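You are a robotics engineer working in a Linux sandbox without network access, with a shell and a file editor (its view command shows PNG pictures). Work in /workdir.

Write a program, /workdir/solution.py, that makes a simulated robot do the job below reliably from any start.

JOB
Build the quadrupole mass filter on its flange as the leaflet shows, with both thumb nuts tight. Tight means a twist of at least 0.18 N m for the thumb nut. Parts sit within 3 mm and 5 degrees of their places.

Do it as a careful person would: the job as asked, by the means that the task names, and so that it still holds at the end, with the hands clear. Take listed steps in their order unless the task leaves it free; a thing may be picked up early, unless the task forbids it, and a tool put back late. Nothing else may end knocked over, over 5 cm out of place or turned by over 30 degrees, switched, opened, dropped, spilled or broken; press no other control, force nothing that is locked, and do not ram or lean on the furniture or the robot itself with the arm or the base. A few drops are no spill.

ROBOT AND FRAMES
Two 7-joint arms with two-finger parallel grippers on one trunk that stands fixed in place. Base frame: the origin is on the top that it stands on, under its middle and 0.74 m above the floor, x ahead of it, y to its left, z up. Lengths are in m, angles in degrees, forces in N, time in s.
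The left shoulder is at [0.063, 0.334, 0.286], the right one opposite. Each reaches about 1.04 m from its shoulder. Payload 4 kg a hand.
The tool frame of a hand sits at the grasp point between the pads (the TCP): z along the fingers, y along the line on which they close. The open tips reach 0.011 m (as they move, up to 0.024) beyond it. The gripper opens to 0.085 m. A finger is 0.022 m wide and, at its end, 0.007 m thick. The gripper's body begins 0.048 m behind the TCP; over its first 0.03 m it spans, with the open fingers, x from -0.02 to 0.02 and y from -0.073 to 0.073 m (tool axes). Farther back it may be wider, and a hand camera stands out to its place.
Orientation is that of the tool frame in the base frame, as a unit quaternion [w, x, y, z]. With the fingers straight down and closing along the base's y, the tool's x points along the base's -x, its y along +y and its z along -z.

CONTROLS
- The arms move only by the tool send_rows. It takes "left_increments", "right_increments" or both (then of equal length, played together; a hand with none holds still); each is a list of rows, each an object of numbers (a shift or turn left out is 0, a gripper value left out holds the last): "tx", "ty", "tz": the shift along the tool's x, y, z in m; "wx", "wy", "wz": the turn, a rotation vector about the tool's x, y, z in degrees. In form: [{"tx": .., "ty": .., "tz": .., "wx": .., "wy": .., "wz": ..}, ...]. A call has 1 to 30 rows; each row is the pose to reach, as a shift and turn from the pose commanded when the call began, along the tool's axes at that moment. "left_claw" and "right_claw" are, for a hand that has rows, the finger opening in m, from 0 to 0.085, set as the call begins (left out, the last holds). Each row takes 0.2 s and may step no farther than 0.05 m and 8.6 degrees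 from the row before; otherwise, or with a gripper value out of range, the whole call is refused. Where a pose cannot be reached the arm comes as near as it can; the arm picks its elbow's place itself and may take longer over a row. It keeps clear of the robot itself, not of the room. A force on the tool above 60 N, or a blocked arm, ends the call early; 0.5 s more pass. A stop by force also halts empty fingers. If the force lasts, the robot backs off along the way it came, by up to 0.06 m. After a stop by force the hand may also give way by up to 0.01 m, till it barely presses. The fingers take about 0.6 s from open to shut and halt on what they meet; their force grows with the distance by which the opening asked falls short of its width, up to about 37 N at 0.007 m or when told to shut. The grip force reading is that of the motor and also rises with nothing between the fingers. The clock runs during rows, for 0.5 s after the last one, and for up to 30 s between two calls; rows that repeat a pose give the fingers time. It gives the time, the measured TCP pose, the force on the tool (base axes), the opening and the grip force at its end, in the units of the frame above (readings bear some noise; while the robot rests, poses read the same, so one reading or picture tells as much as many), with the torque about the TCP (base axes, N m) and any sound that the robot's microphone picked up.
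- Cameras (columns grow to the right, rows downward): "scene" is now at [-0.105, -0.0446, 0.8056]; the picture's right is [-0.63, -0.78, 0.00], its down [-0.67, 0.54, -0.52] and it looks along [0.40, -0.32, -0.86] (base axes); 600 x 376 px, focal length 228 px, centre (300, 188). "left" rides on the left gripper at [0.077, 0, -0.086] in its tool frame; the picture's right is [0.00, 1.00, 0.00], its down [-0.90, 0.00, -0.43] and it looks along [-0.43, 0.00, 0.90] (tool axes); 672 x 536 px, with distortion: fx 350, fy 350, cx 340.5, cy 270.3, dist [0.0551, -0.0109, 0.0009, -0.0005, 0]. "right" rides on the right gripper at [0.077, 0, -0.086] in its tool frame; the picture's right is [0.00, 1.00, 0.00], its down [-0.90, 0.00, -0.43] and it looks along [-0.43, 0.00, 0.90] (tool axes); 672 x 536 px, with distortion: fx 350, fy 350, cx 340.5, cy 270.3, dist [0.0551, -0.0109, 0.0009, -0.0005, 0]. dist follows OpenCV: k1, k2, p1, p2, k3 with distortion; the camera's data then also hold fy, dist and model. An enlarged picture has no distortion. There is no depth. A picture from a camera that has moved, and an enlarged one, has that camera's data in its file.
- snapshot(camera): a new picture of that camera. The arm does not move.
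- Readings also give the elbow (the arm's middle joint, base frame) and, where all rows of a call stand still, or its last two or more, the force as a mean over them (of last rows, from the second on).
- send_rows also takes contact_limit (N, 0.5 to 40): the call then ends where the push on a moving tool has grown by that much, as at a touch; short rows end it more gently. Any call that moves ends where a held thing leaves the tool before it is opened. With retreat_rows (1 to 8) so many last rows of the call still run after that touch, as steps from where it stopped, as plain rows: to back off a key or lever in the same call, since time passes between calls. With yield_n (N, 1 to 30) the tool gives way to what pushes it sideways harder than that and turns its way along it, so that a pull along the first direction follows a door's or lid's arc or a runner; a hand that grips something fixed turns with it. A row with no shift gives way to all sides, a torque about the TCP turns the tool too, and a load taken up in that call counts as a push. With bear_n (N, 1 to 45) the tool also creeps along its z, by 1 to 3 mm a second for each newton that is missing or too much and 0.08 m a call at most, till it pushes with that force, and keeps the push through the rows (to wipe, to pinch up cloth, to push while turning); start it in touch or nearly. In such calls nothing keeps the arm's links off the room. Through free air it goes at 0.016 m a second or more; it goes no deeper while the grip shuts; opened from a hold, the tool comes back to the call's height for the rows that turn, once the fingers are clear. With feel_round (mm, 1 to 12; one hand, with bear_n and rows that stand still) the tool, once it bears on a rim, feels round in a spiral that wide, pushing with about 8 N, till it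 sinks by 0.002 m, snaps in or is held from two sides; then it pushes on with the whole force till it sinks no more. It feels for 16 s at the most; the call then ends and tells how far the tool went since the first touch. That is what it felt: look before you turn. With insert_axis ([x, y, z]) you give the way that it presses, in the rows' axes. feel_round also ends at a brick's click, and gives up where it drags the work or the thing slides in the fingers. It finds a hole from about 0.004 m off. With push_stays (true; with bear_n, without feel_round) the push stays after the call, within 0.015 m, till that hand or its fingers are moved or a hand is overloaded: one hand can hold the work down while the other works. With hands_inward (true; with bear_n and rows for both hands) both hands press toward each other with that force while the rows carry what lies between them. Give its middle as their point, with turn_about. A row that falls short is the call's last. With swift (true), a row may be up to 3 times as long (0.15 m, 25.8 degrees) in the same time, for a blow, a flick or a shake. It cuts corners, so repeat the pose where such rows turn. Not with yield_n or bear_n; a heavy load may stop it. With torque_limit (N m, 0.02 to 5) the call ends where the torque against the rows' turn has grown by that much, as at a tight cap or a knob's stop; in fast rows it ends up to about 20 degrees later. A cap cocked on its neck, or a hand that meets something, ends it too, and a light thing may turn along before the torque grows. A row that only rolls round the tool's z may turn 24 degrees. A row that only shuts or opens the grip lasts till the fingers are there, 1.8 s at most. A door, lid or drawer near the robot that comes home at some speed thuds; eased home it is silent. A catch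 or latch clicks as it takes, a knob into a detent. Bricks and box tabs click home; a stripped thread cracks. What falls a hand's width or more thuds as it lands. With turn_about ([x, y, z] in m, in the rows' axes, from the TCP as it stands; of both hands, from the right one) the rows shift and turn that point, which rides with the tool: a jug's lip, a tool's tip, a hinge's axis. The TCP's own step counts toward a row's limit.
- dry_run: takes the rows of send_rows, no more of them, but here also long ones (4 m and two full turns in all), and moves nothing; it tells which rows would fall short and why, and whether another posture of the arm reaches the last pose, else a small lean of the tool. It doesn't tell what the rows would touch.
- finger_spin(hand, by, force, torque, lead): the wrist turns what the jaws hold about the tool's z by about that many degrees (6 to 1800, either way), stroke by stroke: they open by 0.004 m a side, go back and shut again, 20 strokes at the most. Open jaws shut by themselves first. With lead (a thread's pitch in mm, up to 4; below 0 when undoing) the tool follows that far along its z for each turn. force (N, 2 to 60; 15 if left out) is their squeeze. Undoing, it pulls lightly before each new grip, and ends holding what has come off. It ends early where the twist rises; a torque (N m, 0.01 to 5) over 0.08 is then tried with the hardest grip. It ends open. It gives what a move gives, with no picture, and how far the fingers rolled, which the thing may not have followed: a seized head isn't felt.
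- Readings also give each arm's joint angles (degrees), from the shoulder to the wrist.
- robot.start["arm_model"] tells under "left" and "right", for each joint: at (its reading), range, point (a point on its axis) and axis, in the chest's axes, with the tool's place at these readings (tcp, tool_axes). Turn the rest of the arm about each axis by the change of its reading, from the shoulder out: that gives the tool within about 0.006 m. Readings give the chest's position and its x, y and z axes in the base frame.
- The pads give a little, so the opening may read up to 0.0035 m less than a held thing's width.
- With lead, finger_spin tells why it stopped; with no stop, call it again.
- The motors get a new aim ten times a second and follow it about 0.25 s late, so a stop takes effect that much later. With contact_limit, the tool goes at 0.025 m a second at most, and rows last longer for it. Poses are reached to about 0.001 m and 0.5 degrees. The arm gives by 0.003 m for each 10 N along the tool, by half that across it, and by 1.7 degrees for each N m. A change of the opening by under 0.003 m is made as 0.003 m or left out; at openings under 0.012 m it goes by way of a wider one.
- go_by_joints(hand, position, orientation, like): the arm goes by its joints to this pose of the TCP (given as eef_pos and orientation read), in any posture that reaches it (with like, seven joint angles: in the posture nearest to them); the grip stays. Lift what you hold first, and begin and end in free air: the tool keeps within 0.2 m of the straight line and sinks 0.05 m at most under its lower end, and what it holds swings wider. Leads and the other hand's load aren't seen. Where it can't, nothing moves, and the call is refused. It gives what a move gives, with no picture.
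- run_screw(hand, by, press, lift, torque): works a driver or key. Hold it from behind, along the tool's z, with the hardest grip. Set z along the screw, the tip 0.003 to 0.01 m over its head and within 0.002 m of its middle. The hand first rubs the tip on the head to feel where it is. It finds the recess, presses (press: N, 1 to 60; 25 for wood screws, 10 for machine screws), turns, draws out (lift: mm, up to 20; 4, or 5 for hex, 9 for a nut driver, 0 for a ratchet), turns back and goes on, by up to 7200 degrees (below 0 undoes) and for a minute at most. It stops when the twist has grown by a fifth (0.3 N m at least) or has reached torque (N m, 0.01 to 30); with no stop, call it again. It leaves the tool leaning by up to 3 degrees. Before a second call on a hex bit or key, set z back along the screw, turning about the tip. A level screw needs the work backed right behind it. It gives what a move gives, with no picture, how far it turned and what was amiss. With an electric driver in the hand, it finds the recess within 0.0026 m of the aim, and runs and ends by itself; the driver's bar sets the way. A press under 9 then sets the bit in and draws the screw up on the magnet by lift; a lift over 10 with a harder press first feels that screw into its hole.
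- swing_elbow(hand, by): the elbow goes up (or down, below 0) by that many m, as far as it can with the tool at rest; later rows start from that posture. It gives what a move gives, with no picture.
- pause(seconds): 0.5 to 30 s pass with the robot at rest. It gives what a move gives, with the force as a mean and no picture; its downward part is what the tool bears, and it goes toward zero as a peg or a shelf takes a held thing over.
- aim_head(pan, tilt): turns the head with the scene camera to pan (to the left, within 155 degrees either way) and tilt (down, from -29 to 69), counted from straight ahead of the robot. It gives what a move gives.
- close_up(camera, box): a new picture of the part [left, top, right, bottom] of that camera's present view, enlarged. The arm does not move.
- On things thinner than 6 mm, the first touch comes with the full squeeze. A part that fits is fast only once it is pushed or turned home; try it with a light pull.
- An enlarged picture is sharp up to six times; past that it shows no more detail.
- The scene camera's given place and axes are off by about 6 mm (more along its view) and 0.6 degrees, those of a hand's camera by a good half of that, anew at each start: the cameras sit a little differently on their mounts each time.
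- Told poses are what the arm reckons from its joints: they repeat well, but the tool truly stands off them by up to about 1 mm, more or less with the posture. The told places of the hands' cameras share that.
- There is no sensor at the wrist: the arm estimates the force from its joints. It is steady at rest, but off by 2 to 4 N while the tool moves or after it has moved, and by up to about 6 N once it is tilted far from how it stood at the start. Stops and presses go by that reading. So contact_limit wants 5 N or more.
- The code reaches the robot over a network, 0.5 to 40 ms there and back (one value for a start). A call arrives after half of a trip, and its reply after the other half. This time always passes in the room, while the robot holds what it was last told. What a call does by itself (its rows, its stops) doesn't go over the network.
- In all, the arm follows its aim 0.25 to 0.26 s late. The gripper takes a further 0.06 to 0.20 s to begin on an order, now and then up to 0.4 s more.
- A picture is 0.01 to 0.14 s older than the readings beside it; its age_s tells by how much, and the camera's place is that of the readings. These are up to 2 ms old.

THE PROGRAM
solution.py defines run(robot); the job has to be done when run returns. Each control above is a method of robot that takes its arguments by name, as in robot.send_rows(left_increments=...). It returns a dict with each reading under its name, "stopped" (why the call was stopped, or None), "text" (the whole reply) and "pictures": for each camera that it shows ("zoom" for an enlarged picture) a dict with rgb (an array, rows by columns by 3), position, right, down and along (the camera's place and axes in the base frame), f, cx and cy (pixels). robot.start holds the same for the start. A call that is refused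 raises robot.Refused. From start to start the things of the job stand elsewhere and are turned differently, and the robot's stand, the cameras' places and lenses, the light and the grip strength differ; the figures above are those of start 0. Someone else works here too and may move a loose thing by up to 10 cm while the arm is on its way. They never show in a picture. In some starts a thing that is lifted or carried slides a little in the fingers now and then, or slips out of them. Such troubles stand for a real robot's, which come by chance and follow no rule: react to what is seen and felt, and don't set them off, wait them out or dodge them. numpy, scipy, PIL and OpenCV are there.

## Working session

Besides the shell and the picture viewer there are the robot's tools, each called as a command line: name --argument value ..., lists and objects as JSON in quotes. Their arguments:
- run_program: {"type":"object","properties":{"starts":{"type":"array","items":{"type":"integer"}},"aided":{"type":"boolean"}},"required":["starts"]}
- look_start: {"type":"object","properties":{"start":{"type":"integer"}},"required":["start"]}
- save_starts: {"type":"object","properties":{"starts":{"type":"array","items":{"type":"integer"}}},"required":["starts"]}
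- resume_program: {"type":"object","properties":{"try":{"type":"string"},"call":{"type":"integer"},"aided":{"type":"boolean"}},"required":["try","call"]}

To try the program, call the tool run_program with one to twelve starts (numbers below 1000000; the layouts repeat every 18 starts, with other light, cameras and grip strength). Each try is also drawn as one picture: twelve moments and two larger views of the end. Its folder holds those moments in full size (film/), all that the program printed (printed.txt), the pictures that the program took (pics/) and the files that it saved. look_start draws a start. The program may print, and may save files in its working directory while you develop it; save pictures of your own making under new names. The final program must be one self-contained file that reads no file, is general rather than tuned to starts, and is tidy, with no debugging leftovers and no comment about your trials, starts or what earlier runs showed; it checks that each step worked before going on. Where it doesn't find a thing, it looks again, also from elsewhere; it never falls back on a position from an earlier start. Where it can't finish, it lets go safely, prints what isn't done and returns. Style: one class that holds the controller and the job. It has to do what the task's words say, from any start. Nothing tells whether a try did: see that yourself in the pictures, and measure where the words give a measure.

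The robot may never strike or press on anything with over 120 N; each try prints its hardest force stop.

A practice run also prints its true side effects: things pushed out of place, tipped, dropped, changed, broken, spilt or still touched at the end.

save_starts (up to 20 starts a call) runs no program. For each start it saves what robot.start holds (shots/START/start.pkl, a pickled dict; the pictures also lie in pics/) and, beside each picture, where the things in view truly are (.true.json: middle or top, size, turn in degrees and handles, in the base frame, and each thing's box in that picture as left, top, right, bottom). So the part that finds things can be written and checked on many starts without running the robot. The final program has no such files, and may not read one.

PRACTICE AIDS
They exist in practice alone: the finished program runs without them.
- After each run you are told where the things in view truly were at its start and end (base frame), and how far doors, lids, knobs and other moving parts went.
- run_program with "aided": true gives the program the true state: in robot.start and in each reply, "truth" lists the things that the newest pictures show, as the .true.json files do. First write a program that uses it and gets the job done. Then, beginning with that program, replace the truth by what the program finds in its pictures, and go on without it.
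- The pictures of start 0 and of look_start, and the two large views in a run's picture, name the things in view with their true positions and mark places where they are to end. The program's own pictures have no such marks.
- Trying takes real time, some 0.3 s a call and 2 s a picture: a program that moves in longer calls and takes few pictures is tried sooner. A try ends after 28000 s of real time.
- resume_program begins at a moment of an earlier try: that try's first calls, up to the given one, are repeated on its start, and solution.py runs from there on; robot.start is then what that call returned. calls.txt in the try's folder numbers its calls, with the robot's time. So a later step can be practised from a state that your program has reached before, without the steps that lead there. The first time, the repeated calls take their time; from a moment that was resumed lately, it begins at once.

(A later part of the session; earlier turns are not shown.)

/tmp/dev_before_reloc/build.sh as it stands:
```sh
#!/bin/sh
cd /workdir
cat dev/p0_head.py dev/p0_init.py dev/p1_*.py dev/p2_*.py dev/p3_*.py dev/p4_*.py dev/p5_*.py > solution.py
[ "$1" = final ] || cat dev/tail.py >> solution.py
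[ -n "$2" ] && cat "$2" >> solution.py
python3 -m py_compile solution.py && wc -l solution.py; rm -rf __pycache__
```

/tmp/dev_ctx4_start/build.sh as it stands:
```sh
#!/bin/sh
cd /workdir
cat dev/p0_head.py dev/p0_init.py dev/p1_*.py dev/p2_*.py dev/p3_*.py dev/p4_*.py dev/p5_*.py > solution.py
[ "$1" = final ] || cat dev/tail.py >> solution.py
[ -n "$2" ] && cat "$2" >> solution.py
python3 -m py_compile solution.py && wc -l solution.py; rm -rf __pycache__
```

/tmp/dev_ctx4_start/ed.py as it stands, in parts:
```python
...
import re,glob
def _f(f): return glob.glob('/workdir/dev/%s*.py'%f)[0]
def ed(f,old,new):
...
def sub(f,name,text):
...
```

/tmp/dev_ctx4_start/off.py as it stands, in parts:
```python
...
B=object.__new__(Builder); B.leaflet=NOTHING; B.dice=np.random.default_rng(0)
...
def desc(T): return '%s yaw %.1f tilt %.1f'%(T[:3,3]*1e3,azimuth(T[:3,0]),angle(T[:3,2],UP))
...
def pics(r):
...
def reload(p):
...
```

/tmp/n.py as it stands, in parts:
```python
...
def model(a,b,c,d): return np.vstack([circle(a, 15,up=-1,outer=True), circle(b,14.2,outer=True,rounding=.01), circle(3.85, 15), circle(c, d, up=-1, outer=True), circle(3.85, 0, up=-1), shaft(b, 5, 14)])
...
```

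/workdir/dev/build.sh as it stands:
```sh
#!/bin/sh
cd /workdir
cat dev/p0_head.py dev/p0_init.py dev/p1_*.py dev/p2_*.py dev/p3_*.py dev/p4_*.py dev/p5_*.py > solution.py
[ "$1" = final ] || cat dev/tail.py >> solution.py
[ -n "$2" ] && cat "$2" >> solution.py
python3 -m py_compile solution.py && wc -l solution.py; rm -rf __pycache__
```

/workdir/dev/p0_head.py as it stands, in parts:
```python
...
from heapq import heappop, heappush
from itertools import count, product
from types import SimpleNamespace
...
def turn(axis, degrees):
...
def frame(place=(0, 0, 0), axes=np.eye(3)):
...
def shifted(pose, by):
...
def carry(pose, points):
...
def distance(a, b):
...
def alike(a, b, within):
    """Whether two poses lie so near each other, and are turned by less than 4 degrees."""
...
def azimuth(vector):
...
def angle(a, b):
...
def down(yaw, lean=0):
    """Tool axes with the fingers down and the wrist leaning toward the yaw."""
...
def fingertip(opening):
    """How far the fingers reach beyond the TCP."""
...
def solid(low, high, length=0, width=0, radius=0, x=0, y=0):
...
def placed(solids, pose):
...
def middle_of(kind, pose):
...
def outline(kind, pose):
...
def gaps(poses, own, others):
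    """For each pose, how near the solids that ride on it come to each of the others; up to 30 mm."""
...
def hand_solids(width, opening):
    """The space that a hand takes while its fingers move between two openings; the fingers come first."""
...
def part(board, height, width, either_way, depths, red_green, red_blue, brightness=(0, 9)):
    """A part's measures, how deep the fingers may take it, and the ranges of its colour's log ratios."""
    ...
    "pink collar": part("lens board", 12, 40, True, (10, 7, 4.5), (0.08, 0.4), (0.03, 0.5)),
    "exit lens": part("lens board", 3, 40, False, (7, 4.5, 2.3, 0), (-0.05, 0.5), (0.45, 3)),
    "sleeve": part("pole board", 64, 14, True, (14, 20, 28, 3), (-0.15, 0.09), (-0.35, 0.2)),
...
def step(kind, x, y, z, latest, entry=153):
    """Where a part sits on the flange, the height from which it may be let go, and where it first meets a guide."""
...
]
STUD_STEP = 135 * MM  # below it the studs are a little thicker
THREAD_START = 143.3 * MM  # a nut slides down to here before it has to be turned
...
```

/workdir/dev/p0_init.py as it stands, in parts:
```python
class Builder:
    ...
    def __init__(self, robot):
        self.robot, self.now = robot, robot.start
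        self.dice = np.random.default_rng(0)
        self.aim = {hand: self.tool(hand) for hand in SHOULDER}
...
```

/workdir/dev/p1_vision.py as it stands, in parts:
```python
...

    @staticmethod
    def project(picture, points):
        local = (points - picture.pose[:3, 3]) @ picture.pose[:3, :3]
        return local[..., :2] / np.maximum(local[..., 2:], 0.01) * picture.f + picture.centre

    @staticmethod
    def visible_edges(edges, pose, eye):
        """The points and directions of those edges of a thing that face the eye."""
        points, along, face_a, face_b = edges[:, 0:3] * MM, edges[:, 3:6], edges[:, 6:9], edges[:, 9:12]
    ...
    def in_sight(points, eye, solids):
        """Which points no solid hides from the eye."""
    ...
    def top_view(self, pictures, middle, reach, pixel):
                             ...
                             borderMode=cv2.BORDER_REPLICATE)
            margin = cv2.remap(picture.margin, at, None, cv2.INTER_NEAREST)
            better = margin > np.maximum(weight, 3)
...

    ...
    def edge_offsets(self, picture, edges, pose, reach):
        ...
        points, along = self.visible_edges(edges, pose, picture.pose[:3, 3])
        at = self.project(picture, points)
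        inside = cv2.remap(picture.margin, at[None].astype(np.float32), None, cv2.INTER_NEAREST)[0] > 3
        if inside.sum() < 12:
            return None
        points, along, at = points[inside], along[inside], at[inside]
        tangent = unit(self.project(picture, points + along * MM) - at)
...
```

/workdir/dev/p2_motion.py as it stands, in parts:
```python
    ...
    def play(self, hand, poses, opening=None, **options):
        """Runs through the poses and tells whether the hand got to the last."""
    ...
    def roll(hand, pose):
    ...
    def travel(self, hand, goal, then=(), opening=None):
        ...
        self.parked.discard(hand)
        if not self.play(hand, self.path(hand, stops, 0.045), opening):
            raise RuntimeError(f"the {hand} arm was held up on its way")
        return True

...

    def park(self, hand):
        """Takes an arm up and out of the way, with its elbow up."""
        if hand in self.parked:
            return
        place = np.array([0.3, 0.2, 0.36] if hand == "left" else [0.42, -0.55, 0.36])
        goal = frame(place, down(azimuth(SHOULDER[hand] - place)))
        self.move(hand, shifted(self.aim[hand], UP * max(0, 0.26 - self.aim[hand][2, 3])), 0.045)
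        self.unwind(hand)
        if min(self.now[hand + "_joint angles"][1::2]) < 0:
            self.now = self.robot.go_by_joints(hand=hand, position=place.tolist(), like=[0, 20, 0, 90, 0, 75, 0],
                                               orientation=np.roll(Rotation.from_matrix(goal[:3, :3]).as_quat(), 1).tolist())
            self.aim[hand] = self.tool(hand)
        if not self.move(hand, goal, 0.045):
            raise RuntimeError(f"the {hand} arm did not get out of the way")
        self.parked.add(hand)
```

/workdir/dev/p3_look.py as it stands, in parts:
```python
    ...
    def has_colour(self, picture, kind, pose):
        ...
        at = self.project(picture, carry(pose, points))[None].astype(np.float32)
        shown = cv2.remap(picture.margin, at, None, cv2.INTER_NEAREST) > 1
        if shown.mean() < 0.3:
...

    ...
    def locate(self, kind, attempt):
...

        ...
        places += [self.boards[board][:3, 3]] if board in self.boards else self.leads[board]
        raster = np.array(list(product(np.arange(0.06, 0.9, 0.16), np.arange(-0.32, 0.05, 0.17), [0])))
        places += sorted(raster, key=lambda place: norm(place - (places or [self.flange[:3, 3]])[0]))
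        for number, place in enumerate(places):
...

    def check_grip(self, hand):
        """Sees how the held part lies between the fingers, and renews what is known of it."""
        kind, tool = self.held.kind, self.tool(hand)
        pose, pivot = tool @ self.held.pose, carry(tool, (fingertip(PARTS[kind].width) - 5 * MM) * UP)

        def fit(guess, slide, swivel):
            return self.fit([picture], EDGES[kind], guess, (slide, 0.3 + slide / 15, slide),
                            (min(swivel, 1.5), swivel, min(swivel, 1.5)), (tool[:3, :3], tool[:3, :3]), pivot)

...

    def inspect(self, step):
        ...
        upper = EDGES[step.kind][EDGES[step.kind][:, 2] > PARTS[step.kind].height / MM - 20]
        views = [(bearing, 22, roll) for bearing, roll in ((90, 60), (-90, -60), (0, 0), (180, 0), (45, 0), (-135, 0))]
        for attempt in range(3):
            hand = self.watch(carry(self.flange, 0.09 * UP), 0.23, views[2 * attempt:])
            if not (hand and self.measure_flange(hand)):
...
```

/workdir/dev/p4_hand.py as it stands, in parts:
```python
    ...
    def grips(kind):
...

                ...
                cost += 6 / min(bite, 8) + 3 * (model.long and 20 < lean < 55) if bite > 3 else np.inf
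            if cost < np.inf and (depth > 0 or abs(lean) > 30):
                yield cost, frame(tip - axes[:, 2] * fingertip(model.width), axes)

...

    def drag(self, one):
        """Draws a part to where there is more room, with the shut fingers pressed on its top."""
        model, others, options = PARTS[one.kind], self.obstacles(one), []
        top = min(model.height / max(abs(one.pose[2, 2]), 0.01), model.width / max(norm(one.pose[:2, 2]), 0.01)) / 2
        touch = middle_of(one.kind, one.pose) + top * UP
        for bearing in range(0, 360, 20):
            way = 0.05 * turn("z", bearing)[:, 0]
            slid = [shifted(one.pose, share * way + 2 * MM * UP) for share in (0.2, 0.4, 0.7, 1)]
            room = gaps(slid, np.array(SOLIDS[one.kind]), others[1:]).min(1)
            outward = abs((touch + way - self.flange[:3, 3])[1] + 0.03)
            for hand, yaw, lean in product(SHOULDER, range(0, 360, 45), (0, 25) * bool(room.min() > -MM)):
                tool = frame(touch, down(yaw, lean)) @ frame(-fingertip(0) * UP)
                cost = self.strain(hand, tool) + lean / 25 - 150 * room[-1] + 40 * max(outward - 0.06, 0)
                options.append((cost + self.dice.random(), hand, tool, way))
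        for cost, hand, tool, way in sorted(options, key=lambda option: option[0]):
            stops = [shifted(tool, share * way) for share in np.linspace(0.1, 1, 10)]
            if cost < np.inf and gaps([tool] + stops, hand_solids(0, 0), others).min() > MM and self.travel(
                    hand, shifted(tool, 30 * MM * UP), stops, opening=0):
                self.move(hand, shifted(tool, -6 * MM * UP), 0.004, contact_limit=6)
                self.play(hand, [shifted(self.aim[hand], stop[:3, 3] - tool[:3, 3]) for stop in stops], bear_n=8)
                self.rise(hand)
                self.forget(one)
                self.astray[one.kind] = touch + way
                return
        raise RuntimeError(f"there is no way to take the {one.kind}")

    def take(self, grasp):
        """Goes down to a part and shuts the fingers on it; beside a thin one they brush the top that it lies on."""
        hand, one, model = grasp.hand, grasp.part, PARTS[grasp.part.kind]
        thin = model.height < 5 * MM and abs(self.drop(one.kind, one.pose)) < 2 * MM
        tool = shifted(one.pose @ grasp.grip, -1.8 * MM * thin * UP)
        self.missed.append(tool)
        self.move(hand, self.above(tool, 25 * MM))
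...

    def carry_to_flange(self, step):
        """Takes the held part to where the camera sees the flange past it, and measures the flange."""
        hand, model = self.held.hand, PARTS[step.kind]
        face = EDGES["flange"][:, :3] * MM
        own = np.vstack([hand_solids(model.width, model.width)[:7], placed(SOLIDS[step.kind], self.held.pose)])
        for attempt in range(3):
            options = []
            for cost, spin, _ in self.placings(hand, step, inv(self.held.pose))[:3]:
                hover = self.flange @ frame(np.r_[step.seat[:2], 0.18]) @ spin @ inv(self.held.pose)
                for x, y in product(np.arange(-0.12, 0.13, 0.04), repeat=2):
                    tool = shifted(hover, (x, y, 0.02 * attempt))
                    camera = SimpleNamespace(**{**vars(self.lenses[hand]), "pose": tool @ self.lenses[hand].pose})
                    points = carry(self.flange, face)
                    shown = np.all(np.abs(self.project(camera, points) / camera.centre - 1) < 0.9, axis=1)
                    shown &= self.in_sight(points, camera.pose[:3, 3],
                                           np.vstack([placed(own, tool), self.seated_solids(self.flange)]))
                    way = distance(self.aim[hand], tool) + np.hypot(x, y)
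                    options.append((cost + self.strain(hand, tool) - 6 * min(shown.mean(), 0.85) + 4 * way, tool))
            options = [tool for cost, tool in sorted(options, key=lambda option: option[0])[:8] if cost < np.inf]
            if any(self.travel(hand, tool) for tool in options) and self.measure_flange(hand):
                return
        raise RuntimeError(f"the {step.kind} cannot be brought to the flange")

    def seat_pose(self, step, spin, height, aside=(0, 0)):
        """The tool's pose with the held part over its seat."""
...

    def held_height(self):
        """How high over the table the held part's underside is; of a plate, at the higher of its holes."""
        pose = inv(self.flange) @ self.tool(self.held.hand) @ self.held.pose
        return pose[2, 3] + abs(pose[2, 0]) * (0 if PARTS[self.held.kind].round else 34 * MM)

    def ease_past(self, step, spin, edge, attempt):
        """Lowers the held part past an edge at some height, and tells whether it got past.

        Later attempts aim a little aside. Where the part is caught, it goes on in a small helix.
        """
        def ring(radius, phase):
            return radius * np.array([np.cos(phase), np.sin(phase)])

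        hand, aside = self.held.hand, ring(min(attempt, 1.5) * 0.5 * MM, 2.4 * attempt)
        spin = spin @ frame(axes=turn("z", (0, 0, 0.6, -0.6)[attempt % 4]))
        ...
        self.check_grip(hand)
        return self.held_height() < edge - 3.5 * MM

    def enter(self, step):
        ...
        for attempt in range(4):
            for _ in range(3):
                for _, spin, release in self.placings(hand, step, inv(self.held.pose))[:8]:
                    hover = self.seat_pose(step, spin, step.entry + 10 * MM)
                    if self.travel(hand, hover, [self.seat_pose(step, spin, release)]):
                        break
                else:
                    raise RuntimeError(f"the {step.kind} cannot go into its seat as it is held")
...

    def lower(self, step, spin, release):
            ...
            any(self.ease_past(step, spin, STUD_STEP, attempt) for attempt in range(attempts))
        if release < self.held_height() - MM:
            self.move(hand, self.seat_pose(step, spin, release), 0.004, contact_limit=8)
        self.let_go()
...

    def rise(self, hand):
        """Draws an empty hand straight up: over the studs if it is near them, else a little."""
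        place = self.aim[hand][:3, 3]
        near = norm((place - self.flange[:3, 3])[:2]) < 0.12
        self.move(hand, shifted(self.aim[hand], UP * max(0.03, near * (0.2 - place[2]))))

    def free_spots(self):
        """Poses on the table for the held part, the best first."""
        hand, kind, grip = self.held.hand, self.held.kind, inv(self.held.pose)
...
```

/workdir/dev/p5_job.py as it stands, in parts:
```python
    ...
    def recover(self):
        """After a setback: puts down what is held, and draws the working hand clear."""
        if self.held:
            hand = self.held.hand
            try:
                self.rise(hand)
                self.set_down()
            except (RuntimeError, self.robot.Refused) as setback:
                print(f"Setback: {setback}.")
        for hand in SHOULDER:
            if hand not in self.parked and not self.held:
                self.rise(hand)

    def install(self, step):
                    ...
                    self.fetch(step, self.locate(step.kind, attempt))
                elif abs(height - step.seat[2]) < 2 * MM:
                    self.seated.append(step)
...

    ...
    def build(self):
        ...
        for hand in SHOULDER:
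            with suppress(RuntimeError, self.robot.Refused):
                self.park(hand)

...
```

```bash
cd /workdir && grep -v 'in_reach\|measure_fl' runs/026_start8/dev.txt | awk '$1+0>=720' | grep -v 'survey' | cut -c1-200 | head -50; grep -v 'in_reach\|measure_fl' runs/026_start9/dev.txt | awk '$1+0>=570' | grep -v 'survey' | cut -c1-200 | head -40
```

```text
 721.8 #555 CHAOS drop exit lens [339.5 -69.2 181. ] y0.3 t0.0
 721.8 #556 SOUND ['heard: thud']
 724.6 #557 let_go at 180.2 F [0.1, 0.5, 0.1]
 725.7 #558 RAISE in play RuntimeError('the exit lens slipped out of the fingers')
 735.9 #565 examine pic144 [341.6 -98.4   1.6] -> [341.5 -98.    5.3] az-91 t179.2 s0.82 ERR [-0.5 -0.  -0.7] tt180 (0.9s)
 735.9 #565 approach NO WAY (2.7s)
 750.4 #570 play MISS right stopped in row 11 (right hand): the force on the t off [-0.4  0.2  5.9] F [0.5, -0.1, -0.6] J [32.8, 35.7, -8.8, 121.5, 12.5, 23.7, -51.6] (0.0s)
 754.0 #572 play MISS right  off [-2.2 -1.1 -4.2] F [1.0, 1.8, -0.8] J [38.1, 29.4, -8.8, 127.3, 10.3, 24.0, -55.3] (0.0s)
 754.0 #572 drag [341.5 -98.    5.3] -> [291.5 -98.    6.8] (0.1s)
 764.0 #578 examine pic146 [295.1 -96.3   1.6] -> [295.1 -96.6   4.8] az-133 t179.6 s0.65  (0.8s)
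 770.1 #581 approach NO WAY (2.2s)
 781.0 #584 play MISS right stopped in row 10 (right hand): the force on the t off [-0.3 -0.2  6.5] F [1.9, 0.5, 0.7] J [53.8, 33.3, 12.4, 128.6, -20.3, 19.7, -24.3] (0.0s)
 786.1 #586 drag [295.1 -96.6   4.8] -> [342.1 -79.5   6.3] (0.1s)
 796.3 #592 examine pic149 [335.3 -82.6   4.4] -> [335.3 -82.6   4. ] az-127 t178.6 s0.67 ERR [-0.7 -0.6 -2. ] tt180 (0.7s)
 800.3 #595 approach NO WAY (2.0s)
 815.6 #601 play MISS left stopped in row 9 (left hand): the force on the too off [-0.   0.5  7.3] F [-0.3, 0.6, 0.7] J [34.4, 51.5, -36.4, 94.7, 39.0, 47.4, 46.9] (0.0s)
 819.2 #603 play MISS left  off [-1.9  1.1 -4.2] F [-0.1, -0.9, 0.0] J [39.1, 48.1, -37.5, 96.0, 36.7, 49.0, 42.4] (0.0s)
 819.2 #603 drag [335.3 -82.6   4. ] -> [288.3 -99.7   5.5] (0.1s)
 831.6 #616 examine pic152 [296.3 -97.5   1.6] -> [295.8 -96.4   5.2] az-95 t179.5 s0.78 ERR [-0.2  0.6 -0.8] tt180 (0.4s)
 846.5 #628 examine pic156 [295.7 -96.7   4.9] -> [295.7 -96.6   5.2] az-82 t179.3 s0.81 ERR [-0.3  0.3 -0.8] tt180 (0.4s)
 846.5 #628 approach NO WAY (1.2s)
 859.0 #633 play MISS right stopped in row 11 (right hand): the force on the t off [-0.   0.3  5.7] F [1.2, -0.2, 0.6] J [175.4, -68.2, 100.1, 129.6, 78.7, 68.9, -75.9] (0.0s)
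 864.1 #635 drag [295.7 -96.6   5.2] -> [342.7 -79.5   6.7] (0.1s)
 871.8 #641 examine pic158 [338.4 -82.1   4. ] -> [338.4 -82.2   4.2] az135 t177.8 s0.73  (0.4s)
 884.1 #653 examine pic162 [338.  -81.5   4.2] -> [337.9 -81.6   4.1] az-140 t179.0 s0.66  (0.5s)
 884.1 #653 approach NO WAY (1.5s)
 891.0 #656 play MISS right stopped in row 10 (right hand): the force on the t off [-0.1 -0.2  7.3] F [0.5, 0.5, -0.3] J [49.6, 35.8, 10.8, 120.7, -14.7, 24.9, 62.6] (0.0s)
 894.7 #658 play MISS right  off [-2.6 -1.6 -3.2] F [2.2, 1.0, -1.9] J [53.9, 28.7, 11.8, 128.2, -13.4, 24.3, 58.7] (0.0s)
 894.7 #658 drag [337.9 -81.6   4.1] -> [290.9 -98.7   5.6] (0.1s)
 903.5 #664 examine pic164 [293.5 -97.5   4. ] -> [293.5 -97.5   4.1] az139 t178.1 s0.75 ERR [ 0.4 -1.5 -1.9] tt180 (0.4s)
 916.8 #678 examine pic168 [293.3 -97.3   3.9] -> [293.3 -97.4   4.3] az-127 t178.8 s0.65 ERR [ 0.3 -1.4 -1.7] tt180 (0.4s)
 928.7 #687 examine pic171 [293.5 -97.4   4.3] -> [293.5 -97.5   4.3] az-134 t179.1 s0.66 ERR [ 0.5 -1.5 -1.7] tt180 (0.4s)
 928.7 #687 approach NO WAY (1.3s)
 940.0 #692 play MISS left stopped in row 9 (left hand): the force on the too off [ 0.  -0.4  6.9] F [1.4, 1.9, 1.8] J [56.3, 44.6, -7.7, 97.6, 8.9, 38.3, -68.6] (0.0s)
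 945.1 #694 play MISS left  off [ 0.   1.8 -4. ] F [0.4, -1.1, -0.1] J [49.3, 31.4, -10.1, 85.7, 5.9, 63.3, -60.3] (0.0s)
 945.1 #694 drag [293.5 -97.5   4.3] -> [340.5 -80.4   5.8] (0.1s)
 945.1 #694 RAISE in install SystemError('enough')
 945.1 #694 END cpu 199
 570.5 #424 CHAOS drop rod [ 480.8 -190.4  165.8] y-111.8 t0.8
 570.5 #425 SOUND ['heard: thud']
 573.0 #426 let_go at 180.2 F [0.3, -0.3, 1.3]
 574.1 #427 RAISE in play RuntimeError('the rod slipped out of the fingers')
 586.2 #440 inspect rod None pic115 sup 0.13 0.09 0.21 0.08 0.10 0.02  (4.6s)
 598.8 #446 examine pic117 [ 505.6 -222.4    6.2] -> [ 505.6 -222.5    6.3] az-32 t90.4 s0.83 ERR [-0.4  0.5  0.3] tt90 (1.2s)
 606.0 #449 approach right rod [ 463.6 -197.1    6.9] y-31.6 t90.5 lean 72 hold [ 0.  0. 87.] open 24 pic118 sup 0.58 0.58 0.58 ERR [ 0.1 -0.4  0.5] tt90 (3.8s)
 610.0 #452 take w 11.7 (0.0s)
 616.9 #456 SOUND ['heard: thud']
 617.9 #456 let_go at 164.5 F [-1.1, 1.9, 1.1]
 618.8 #457 RAISE in play RuntimeError('the rod slipped out of the fingers')
 618.8 #458 SOUND ['heard: thud, thud']
 632.2 #471 inspect rod None pic124 sup 0.10 0.05 0.14 0.06 0.06 0.03  (3.8s)
 695.3 #501 examine pic134 [  48.2 -158.7   34.2] ->  (1.2s)
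 745.3 #537 RAISE in approach RuntimeError('the rod is not where it was seen')
 754.4 #550 inspect rod None pic148 sup 0.00 0.00 0.07 0.13 0.05 0.12  (2.1s)
 768.0 #557 examine pic150 [  54.3 -154.2   33.3] -> [  46.4 -156.9   19.1] az-175 t90.2 s0.45 ERR [-325.6   25.1  -61.9] tt0 (0.5s)
 796.9 #569 approach left rod [  96.2 -152.3   19.3] y111.0 t90.2 lean 72 hold [ 0.  0. 91.] open 18 pic152 sup 0.35 0.35 0.35 ERR [-325.6   25.1  -61.9] tt0 (9.0s)
 801.9 #573 RAISE in take RuntimeError('the fingers did not shut on the rod')
 813.0 #587 inspect rod None pic158 sup 0.00 0.00 0.07 0.11 0.12 0.12  (2.5s)
 826.0 #595 examine pic160 [  46.2 -156.3   14.2] -> [  46.2 -155.7   19.5] az-178 t90.5 s0.45 ERR [-325.8   26.3  -61.5] tt0 (0.5s)
 827.2 #596 play MISS left  off [  0.    0.7 -84.3] F [-1.4, 0.0, -0.6] J [57.8, 49.1, -47.9, 74.0, 21.2, 80.5, -13.1] (0.0s)
 854.9 #611 examine pic163 [  55.1 -152.2   33.5] -> [  46.1 -154.8   17.9] az-178 t90.5 s0.44 ERR [-325.9   27.2  -63.1] tt0 (0.5s)
 854.9 #611 approach NO WAY (9.0s)
 854.9 #611 RAISE in drag RuntimeError('there is no way to take the rod')
 874.0 #624 inspect rod None pic169 sup 0.00 0.00 0.04 0.16 0.09 0.14  (2.9s)
 897.6 #636 RAISE in approach RuntimeError('the rod is not where it was seen')
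 907.9 #649 inspect rod None pic179 sup 0.00 0.01 0.08 0.14 0.10 0.14  (3.3s)
 921.1 #655 examine pic181 [  54.4 -153.3   31.1] -> [  45.9 -155.1   18.5] az-178 t90.2 s0.45 ERR [-326.1   26.9  -62.5] tt0 (0.8s)
 953.5 #670 examine pic186 [  53.4 -153.    33.3] -> [  46.  -155.4   18.9] az-178 t90.3 s0.44 ERR [-326.    26.6  -62.1] tt0 (1.0s)
 953.5 #670 approach NO WAY (14.0s)
 953.5 #670 RAISE in drag RuntimeError('there is no way to take the rod')
 979.4 #683 inspect rod None pic192 sup 0.00 0.00 0.04 0.12 0.10 0.12  (3.9s)
 979.4 #683 RAISE in install SystemError('enough')
 979.4 #683 END cpu 288
```

```bash
cd /workdir && cp -r dev /tmp/dev_ctx5_start && cat dev/ed.py && python3 - <<'E'
import sys; sys.path.insert(0,'/workdir/dev')
from ed import *
ed('p1',"""        at = self.project(picture, points)
        inside = cv2.remap(picture.margin, at[None].astype(np.float32), None, cv2.INTER_NEAREST)[0] > 3
        if inside.sum() < 12:
            return None
""","""        at = self.project(picture, points)
        inside = self.margins(picture, at) > 3
        if inside.sum() < 12:
            return None
""")
ed('p1',"""    @staticmethod
    def visible_edges(""","""    @staticmethod
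    def margins(picture, at):
        \"\"\"How far these pixels lie within the part of a picture that can be used.\"\"\"
        column, row = np.moveaxis(np.clip(at + 0.5, 0, np.array(picture.margin.shape[::-1]) - 1).astype(int), -1, 0)
        return picture.margin[row, column]

    @staticmethod
    def visible_edges(""")
ed('p1',"margin = cv2.remap(picture.margin, at, None, cv2.INTER_NEAREST)","margin = self.margins(picture, at)")
ed('p3',"shown = cv2.remap(picture.margin, at, None, cv2.INTER_NEAREST) > 1","shown = self.margins(picture, at) > 1")
ed('p5',"elif abs(height - step.seat[2]) < 2 * MM:","elif height < step.seat[2] + 1.8 * MM + 0.04 * PARTS[step.kind].height:")
ed('p4',"""        thin = model.height < 5 * MM and abs(self.drop(one.kind, one.pose)) < 2 * MM
        tool = shifted(one.pose @ grasp.grip, -1.8 * MM * thin * UP)
""","""        shallow = model.height < 5 * MM and abs(carry(grasp.hold, fingertip(model.width) * UP)[2] - 1.5 * MM) < 2 * MM
        tool = shifted(one.pose @ grasp.grip, -1.8 * MM * shallow * UP)
""")
ed('p4','beside a thin one they brush the top that it lies on.','where a thin one leaves them little, they brush what is under it.')
ed('p4',"if cost < np.inf and (depth > 0 or abs(lean) > 30):","if cost < np.inf and (depth > 0 or depth + 11 * MM * abs(axes[0, 2]) > 5.5 * MM):")
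ed('p0_head','''part("lens board", 3, 40, False, (7, 4.5, 2.3, 0),''','''part("lens board", 3, 40, False, (7, 4.5, 2.3, 0, -2),''')
E
grep -n "p0_head\|glob" dev/ed.py; grep -n "margin" dev/p1_vision.py dev/p3_look.py | head -30
```

```text
"""ed(file, old, new): exact single replacement; sub(file, name, text): replaces a whole method."""
import re,glob
def _f(f): return glob.glob('/workdir/dev/%s*.py'%f)[0]
def ed(f,old,new):
    f=_f(f); s=open(f).read(); assert s.count(old)==1,(f,s.count(old),old[:60]); open(f,'w').write(s.replace(old,new))
def sub(f,name,text):
    f=_f(f); s=open(f).read()
    m=re.search(r'(    @staticmethod\n)?    def %s\(.*?(?=\n    @staticmethod|\n    def |\n\n\ndef |\Z)'%name,s,re.S); assert m,name
    body=text.strip('\n')+'\n' if text.strip() else ''
    tail=s[m.end():]
    if tail.startswith('\n\n\ndef'): body=body.rstrip('\n')
    if not body: tail=tail[1:]
    open(f,'w').write(s[:m.start()]+body+tail)
2:import re,glob
3:def _f(f): return glob.glob('/workdir/dev/%s*.py'%f)[0]
dev/p1_vision.py:9:    def margins(picture, at):
dev/p1_vision.py:11:        column, row = np.moveaxis(np.clip(at + 0.5, 0, np.array(picture.margin.shape[::-1]) - 1).astype(int), -1, 0)
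dev/p1_vision.py:12:        return picture.margin[row, column]
dev/p1_vision.py:62:            margin = self.margins(picture, at)
dev/p1_vision.py:63:            better = margin > np.maximum(weight, 3)
dev/p1_vision.py:64:            field[better], weight[better] = self.edge_field(flat)[better], margin[better]
dev/p1_vision.py:126:        inside = self.margins(picture, at) > 3
dev/p1_vision.py:205:        picture.margin = cv2.distanceTransform(clear, cv2.DIST_L2, 3)
dev/p3_look.py:16:    def look(self, hand, points, margin, hidden=NOTHING):
dev/p3_look.py:17:        """An enlarged picture from a hand's camera that shows some points, with a margin round them."""
dev/p3_look.py:22:        reach = np.ptp(at, axis=0) / 2 + margin * lens.f / carry(inv(view.pose), points)[:, 2].mean()
dev/p3_look.py:148:        shown = self.margins(picture, at) > 1
dev/p3_look.py:193:            clear = (picture.margin > 0).astype(np.uint8)
dev/p3_look.py:199:            picture.margin = cv2.distanceTransform(clear, cv2.DIST_L2, 3)
```

```bash
cd /workdir && python3 - <<'E'
import sys; sys.path.insert(0,'/workdir/dev')
from ed import *
sub('p4','held_height','''
    def held_height(self):
        """How high over the table the held part's underside is; of a plate, at the higher of its holes."""
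        pose = inv(self.flange) @ self.tool(self.held.hand) @ self.held.pose
        return pose[2, 3] + abs(pose[2, 0]) * (0 if PARTS[self.held.kind].round else 34 * MM)

    def in_line(self, step):
        """Whether the held part is so near the axis of its seat that to steer it there forces nothing."""
        pose = inv(self.flange) @ self.tool(self.held.hand) @ self.held.pose
        return norm((pose[:3, 3] - step.seat)[:2]) < 7 * MM and angle(pose[:3, 2], UP) < 15
''')
ed('p4','''        hand, aside = self.held.hand, ring(''','''        if not self.in_line(step):
            return False
        hand, aside = self.held.hand, ring(''')
ed('p4','''        return self.held_height() < edge - 3.5 * MM
''','''        return self.in_line(step) and self.held_height() < edge - 3.5 * MM
''')
ed('p4','''        if release < self.held_height() - MM:
''','''        if release < self.held_height() - MM and self.in_line(step):
''')
sub('p4','rise','''
    def rise(self, hand):
        """Draws a hand straight up: until it and what it holds are over the studs if it is near them, else a little."""
        tool = self.aim[hand]
        lowest = outline(self.held.kind, tool @ self.held.pose)[:, 2].min() if self.held else tool[2, 3] - 0.03
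        near = norm((tool - self.flange)[:2, 3]) < 0.12
        self.move(hand, shifted(tool, UP * max(0.03, near * (0.17 - lowest))))
''')
ed('p3',"(min(swivel, 1.5), swivel, min(swivel, 1.5)), (tool[:3, :3], tool[:3, :3]), pivot)","(min(swivel, 1.5), swivel, min(swivel, 1.5)), (tool[:3, :3], tool[:3, :3]), pivot, screens)")
ed('p3',"""        kind, tool = self.held.kind, self.tool(hand)
        pose, pivot""","""        kind, tool, screens = self.held.kind, self.tool(hand), self.seated_solids(self.flange)
        pose, pivot""")
ed('p2','''        if not self.play(hand, self.path(hand, stops, 0.045), opening):
            raise''','''        self.play(hand, self.path(hand, stops, 0.045), opening)
        if self.now["stopped"] or not alike(self.tool(hand), goal, 10 * MM):
            raise''')
sub('p2','park','''
    def park(self, hand):
        """Takes an arm up and out of the way, with its elbow up."""
        if hand in self.parked:
            return
        place = np.array([0.3, 0.2, 0.36] if hand == "left" else [0.42, -0.55, 0.36])
        goal = frame(place, down(azimuth(SHOULDER[hand] - place)))
        self.move(hand, shifted(self.aim[hand], UP * max(0, 0.26 - self.aim[hand][2, 3])), 0.045)
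        self.unwind(hand)
        if min(self.now[hand + "_joint angles"][1::2]) < 0 or not self.move(hand, goal, 0.045):
            orientation = np.roll(Rotation.from_matrix(goal[:3, :3]).as_quat(), 1).tolist()
            self.now = self.robot.go_by_joints(hand=hand, position=place.tolist(), orientation=orientation,
                                               like=[0, 20, 0, 90, 0, 75, 0])
            self.aim[hand] = self.tool(hand)
        if distance(self.tool(hand), goal) > 0.05:
            raise RuntimeError(f"the {hand} arm did not get out of the way")
        self.parked.add(hand)
''')
ed('p3','''        raster = np.array(list(product(np.arange(0.06, 0.9, 0.16), np.arange(-0.32, 0.05, 0.17), [0])))
''','''        raster = np.array([(x, y, 0) for x, y in product(np.arange(0.06, 0.9, 0.16), (-0.32, -0.15, 0.02))
                           if np.hypot(x, y) > 0.1])
''')
sub('p4','carry_to_flange','''
    def carry_to_flange(self, step):
        """Takes the held part to where the camera sees the flange past it, and measures the flange."""
        hand, model = self.held.hand, PARTS[step.kind]
        own = np.vstack([hand_solids(model.width, model.width)[:7], placed(SOLIDS[step.kind], self.held.pose)])
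        for attempt in range(3):
            options, points = [], carry(self.flange, EDGES["flange"][:, :3] * MM)
            for cost, spin, _ in self.placings(hand, step, inv(self.held.pose))[:3]:
                for x, y in product(np.arange(-0.12, 0.13, 0.04), repeat=2):
                    tool = shifted(self.seat_pose(step, spin, 0.18), (x, y, 0.02 * attempt))
                    camera = SimpleNamespace(**{**vars(self.lenses[hand]), "pose": tool @ self.lenses[hand].pose})
                    shown = np.all(np.abs(self.project(camera, points) / camera.centre - 1) < 0.9, axis=1)
                    shown &= self.in_sight(points, camera.pose[:3, 3],
                                           np.vstack([placed(own, tool), self.seated_solids(self.flange)]))
                    way = distance(self.aim[hand], tool) + np.hypot(x, y)
                    if shown.mean() > 0.4:
                        options.append((cost + self.strain(hand, tool) - 6 * min(shown.mean(), 0.85) + 4 * way, tool))
            options = [tool for cost, tool in sorted(options, key=lambda option: option[0])[:8] if cost < np.inf]
            there = attempt < 2 and any(self.travel(hand, tool) for tool in options)
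            there = there or self.watch(carry(self.flange, 0.06 * UP), 0.36, FLANGE_VIEWS[attempt:], [hand])
            if there and self.measure_flange(hand):
                return
        raise RuntimeError(f"the {step.kind} cannot be brought to the flange")
''')
ed('p3','''        views = [(bearing, 22, roll) for bearing, roll in ((90, 60), (-90, -60), (0, 0), (180, 0), (45, 0), (-135, 0))]
''','')
ed('p3','0.23, views[2 * attempt:])','0.23, FLANGE_VIEWS[2 * attempt:])')
ed('p0_head','''STUD_STEP = 135''','''FLANGE_VIEWS = [(90, 22, 60), (-90, 22, -60), (0, 22, 0), (180, 22, 0), (45, 22, 0), (-135, 22, 0)]
STUD_STEP = 135''')
sub('p4','drag','''
    def drag(self, one):
        """Draws a part to where there is more room, with the shut fingers pressed on its top."""
        model, others, options = PARTS[one.kind], self.obstacles(one), []
        top = min(model.height / max(abs(one.pose[2, 2]), 0.01), model.width / max(norm(one.pose[:2, 2]), 0.01)) / 2
        touch = middle_of(one.kind, one.pose) + top * UP
        for bearing, length in product(range(0, 360, 20), (0.05, 0.1)):
            way = length * turn("z", bearing)[:, 0]
            slid = [shifted(one.pose, share * way + 2 * MM * UP) for share in np.linspace(0.1, 1, 7)]
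            if gaps(slid, np.array(SOLIDS[one.kind]), others[1:]).min() > -MM:
                room = gaps([frame(touch + way)], solid(-10, 150, radius=120)[None], others[1:]).min()
                cost = 60 * max(abs((touch + way - self.flange[:3, 3])[1] + 0.03) - 0.07, 0) - 40 * room
                for hand, yaw, lean in product(SHOULDER, range(0, 360, 45), (0, 12, 25, 40)):
                    tool = frame(touch, down(yaw, lean)) @ frame(-fingertip(0) * UP)
                    options.append((cost + self.strain(hand, tool) + lean / 25 + self.dice.random(), hand, tool, way))
        options = ((hand, tool, [shifted(tool, share * way) for share in np.linspace(0, 1, 16)], way)
                   for cost, hand, tool, way in sorted(options, key=lambda option: option[0]) if cost < np.inf)
        clear = (option for option in options if gaps(option[2], hand_solids(0, 0), others).min() > MM)
        for hand, tool, stops, way in islice(clear, 40):
            if self.travel(hand, shifted(tool, 30 * MM * UP), stops, opening=0):
                self.move(hand, shifted(tool, -6 * MM * UP), 0.004, contact_limit=6)
                self.play(hand, [shifted(self.aim[hand], stop[:3, 3] - tool[:3, 3]) for stop in stops], bear_n=8)
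                self.rise(hand)
                self.forget(one)
                self.astray[one.kind] = touch + way
                return
        raise RuntimeError(f"there is no way to take the {one.kind}")
''')
ed('p0_head','from itertools import count, product','from itertools import count, islice, product')
E
cat > /tmp/t8.py <<'E'
exec(open('/workdir/dev/off.py').read())
def setup(run,n):
    P=pics(run); p=P[n]; reload(p); B.parked={'left'}; B.missed=[]
    B.aim={p['hand']:p['tool'],OTHER[p['hand']]:frame((.3,.2,.36) if p['hand']=='right' else (.42,-.55,.36),down(150))}
    B.now={'left_gripper_width':.05,'right_gripper_width':.05}; return P
class Stop(Exception): pass
def trav(hand,goal,then=(),opening=None):
    print('  travel',hand,desc(goal),'->',desc(then[-1])); raise Stop
B.travel=trav
for run,n in (('026_start1',-2),('026_start5',-1),('026_start8',-1),('026_start8',145)):
    P=setup(run,n); st=STEPS[len(B.seated)]; parts=B.known(st.kind); print(run,[desc(o.pose) for o in parts])
    if not parts: continue
    t=time.time()
    for k,g in zip(range(3),B.grasps(parts,st,5)): print('  grasp',g.hand,g.direct,desc(g.part.pose@g.grip),carry(g.hold,fingertip(.04)*UP)*1e3)
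    try: B.drag(parts[0])
    except Stop: pass
    except RuntimeError as e: print(e)
    print(time.time()-t)
E
python3 /tmp/t8.py
```

```text
026_start1 ['[ 492.79 -142.29   16.19] yaw 171.9 tilt 0.0']
there is no way to take the exit lens
5.127226829528809
026_start5 ['[ 392.85 -148.05   15.77] yaw -0.3 tilt 0.1']
there is no way to take the exit lens
7.734015464782715
026_start8 ['[293.51 -97.49   2.85] yaw 8.6 tilt 2.6']
  grasp right True [293.74 -96.47  25.93] yaw 8.6 tilt 177.4 [0.  0.  0.7]
  grasp right True [281.88 -98.27  26.12] yaw 8.6 tilt 177.4 [12.   0.   0.7]
  grasp right True [305.6  -94.67  25.73] yaw 8.6 tilt 177.4 [-12.    0.    0.7]
  travel left [293.53 -97.42  59.96] yaw -135.0 tilt 180.0 -> [ 268.53 -140.73   29.96] yaw -135.0 tilt 180.0
0.664677619934082
026_start8 []
```

```bash
cd /workdir && cat >> /tmp/t8.py <<'E'
for run,n in (('026_start1',-2),('026_start5',-1)):
    P=setup(run,n); st=STEPS[len(B.seated)]; one=B.known(st.kind)[0]; others=B.obstacles(one)
    print([ (o.kind,o.pose[:3,3]*1e3) for o in B.loose], B.leaflet[:,:3])
    g=gaps([shifted(one.pose,2*MM*UP)],np.array(SOLIDS[one.kind]),others)[0]; print(g*1e3)
    for b in range(0,360,40):
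        way=.05*turn('z',b)[:,0]; slid=[shifted(one.pose, share * way + 2 * MM * UP) for share in np.linspace(0.1, 1, 7)]
        print(b,gaps(slid, np.array(SOLIDS[one.kind]), others[1:]).min()*1e3,end='; ')
    touch=middle_of(one.kind,one.pose)+1.5*MM*UP
    for lean in (0,12,25,40):
        print('\n',lean,[ '%.0f/%d'%(lambda g:(g.min()*1e3,g.argmin()))(gaps([frame(touch, down(yaw, lean)) @ frame(-fingertip(0) * UP)],hand_solids(0,0),others)[0]) for yaw in range(0,360,45)])
E
python3 /tmp/t8.py | tail -18
```

```text
0 1.867540964772936; 40 1.8556649993912293; 80 1.857341313435552; 120 1.8614795178062815; 160 1.8718026849980953; 200 1.8737329520053247; 240 -4.925015313280803; 280 -4.920640676925369; 320 -4.9032014954156695; 
 0 ['-13/11', '-27/4', '-10/17', '-15/11', '-13/11', '-15/11', '-8/14', '-15/11']

 12 ['-13/11', '-14/4', '-6/6', '-10/6', '-13/11', '-18/11', '-27/6', '-22/6']

 25 ['-13/11', '-2/2', '-2/2', '-2/2', '-13/11', '-46/4', '-29/14', '-31/6']

 40 ['-4/2', '-4/2', '-4/2', '-4/2', '-10/11', '-37/4', '-30/13', '-25/10']
[('nut', array([ 672.57, -226.89,    7.96])), ('nut', array([ 605.71, -250.3 ,    7.96])), ('exit lens', array([ 392.85, -148.05,   15.77]))] [[0.69 0.07 0.14]]
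[17.72 30.    1.66 14.66 18.66 14.26 18.26  3.26  6.26 22.32 22.26 30.   10.3  23.41 10.28 23.51 30.   30.   30.   30.   30.   30.   30.   30.   30.   30.   30.   30.   30.   30.   30.  ]
0 1.645978714082773; 40 1.6447820103739335; 80 1.6557162215623065; 120 1.6644846989852575; 160 1.6674239703182072; 200 -2.6660398371390763; 240 -4.779656909095917; 280 -4.747350174621233; 320 -4.7211479977409425; 
 0 ['-16/11', '-25/4', '-11/17', '-16/11', '-16/11', '-16/11', '-11/17', '-16/11']

 12 ['-18/11', '-15/4', '-6/6', '-14/6', '-18/11', '-21/14', '-27/6', '-28/6']

 25 ['-14/11', '-2/2', '-2/2', '-2/2', '-15/11', '-45/4', '-27/14', '-35/6']

 40 ['-4/2', '-4/2', '-4/2', '-4/2', '-11/16', '-33/4', '-24/15', '-21/10']
```

```bash
cd /workdir && python3 - <<'E'
import sys; sys.path.insert(0,'/workdir/dev')
from ed import *
ed('p4',"@ frame(-fingertip(0) * UP)","@ frame((9 * MM * (lean > 0), 0, -fingertip(0)))")
ed('p5','''        """After a setback: puts down what is held, and draws the working hand clear."""
        if self.held:
            hand = self.held.hand
            try:
                self.rise(hand)
                self.set_down()
            except (RuntimeError, self.robot.Refused) as setback:
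                print(f"Setback: {setback}.")
        for hand in SHOULDER:
            if hand not in self.parked and not self.held:
                self.rise(hand)
''','''        """After a setback: puts down what is held, and draws the working hand clear."""
        if self.held:
            with suppress(*self.setbacks):
                self.rise(self.held.hand)
                self.set_down()
        for hand in SHOULDER:
            if hand not in self.parked and not self.held:
                self.rise(hand)
''')
import re
s=open('dev/p5_job.py').read().replace('except (RuntimeError, self.robot.Refused) as','except self.setbacks as').replace('suppress(RuntimeError, self.robot.Refused)','suppress(*self.setbacks)'); open('dev/p5_job.py','w').write(s)
ed('p0_init','''        self.dice =''','''        self.setbacks = RuntimeError, ValueError, cv2.error, robot.Refused
        self.dice =''')
E
python3 /tmp/t8.py | head -12; grep -n "held" dev/p5_job.py
```

```text
026_start1 ['[ 492.79 -142.29   16.19] yaw 171.9 tilt 0.0']
  travel left [ 492.79 -140.26   74.85] yaw -90.0 tilt 155.0 -> [ 592.79 -140.26   44.85] yaw -90.0 tilt 155.0
3.366791009902954
026_start5 ['[ 392.85 -148.05   15.77] yaw -0.3 tilt 0.1']
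  travel left [ 398.93 -141.96   73.03] yaw -135.0 tilt 140.0 -> [ 498.93 -141.96   43.03] yaw -135.0 tilt 140.0
3.2840347290039062
026_start8 ['[293.51 -97.49   2.85] yaw 8.6 tilt 2.6']
  grasp right True [293.74 -96.47  25.93] yaw 8.6 tilt 177.4 [0.  0.  0.7]
  grasp right True [281.88 -98.27  26.12] yaw 8.6 tilt 177.4 [12.   0.   0.7]
  grasp right True [305.6  -94.67  25.73] yaw 8.6 tilt 177.4 [-12.    0.    0.7]
  travel left [293.53 -97.42  59.96] yaw -135.0 tilt 180.0 -> [ 268.53 -140.73   29.96] yaw -135.0 tilt 180.0
0.6038098335266113
23:        """After a setback: puts down what is held, and draws the working hand clear."""
24:        if self.held:
26:                self.rise(self.held.hand)
29:            if hand not in self.parked and not self.held:
77:        held = inv(self.flange) @ self.aim[grasp.hand] @ self.held.pose
78:        spin = frame(axes=turn("z", azimuth(held[:3, 0])))
81:        any(self.ease_past(step, spin, max(held[2, 3], release + 6 * MM), attempt) for attempt in range(4))
```

```bash
cd /workdir && python3 - <<'E'
import sys; sys.path.insert(0,'/workdir/dev')
from ed import *
ed('p5','''        if self.held:
            with suppress(*self.setbacks):
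                self.rise(self.held.hand)
                self.set_down()
''','''        for _ in range(3):
            with suppress(*self.setbacks):
                if self.held:
                    self.rise(self.held.hand)
                    self.set_down()
''')
E
cat > /tmp/t9.py <<'E'
exec(open('/tmp/t8.py').read().split("for run,n in")[0])
P=setup('026_start8',-1); st=STEPS[len(B.seated)]; one=B.known(st.kind)[0]
for xy,yaw in (((.2935,-.097),8.6),((.341,-.098),8.6),((.25,-.27),60),((.5,-.28),120)):
    one.pose=frame((*xy,.007),turn('z',yaw)@turn('x',180)); print(xy)
    for k,g in zip(range(2),B.grasps([one],st,5)): print('  grasp',g.hand,g.direct,desc(g.part.pose@g.grip),carry(g.hold,fingertip(.04)*UP)*1e3,[(round(c,1),desc(r)) for c,r in B.attitudes(st.kind,g.hold)])
E
python3 /tmp/t9.py
```

```text
(0.2935, -0.097)
  grasp left False [ 244.41 -104.42   23.99] yaw 8.6 tilt 132.0 [33. -0. -2.] [(np.float64(6.5), '[ 1.23  0.   50.47] yaw 0.0 tilt 55.0')]
  grasp right False [277.33 -99.45  23.99] yaw 8.6 tilt 132.0 [33. -0. -2.] [(np.float64(6.4), '[-1.23  0.   49.97] yaw 0.0 tilt 55.0')]
(0.341, -0.098)
  grasp left False [ 291.91 -105.42   23.99] yaw 8.6 tilt 132.0 [33. -0. -2.] [(np.float64(6.5), '[ 1.23  0.   50.47] yaw 0.0 tilt 55.0')]
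  grasp left False [ 291.91 -105.42   23.99] yaw 8.6 tilt 132.0 [33. -0. -2.] [(np.float64(6.5), '[ 1.23  0.   50.47] yaw 0.0 tilt 55.0')]
(0.25, -0.27)
(0.5, -0.28)
  grasp right False [ 508.32 -294.42   23.99] yaw -60.0 tilt 132.0 [ 0. -0. -2.] [(np.float64(4.6), '[-1.23  0.   37.68] yaw 0.0 tilt 55.0')]
  grasp right False [ 514.32 -304.81   23.99] yaw -60.0 tilt 132.0 [-12.  -0.  -2.] [(np.float64(4.6), '[-1.23  0.   37.68] yaw 0.0 tilt 55.0')]
```

```bash
cd /workdir && rm -rf runs/*/pics && dev/build.sh dev; df -h /workdir | tail -1
```

```text
1648 solution.py
/dev/vda        252G  3.2G   79G   4% /
```

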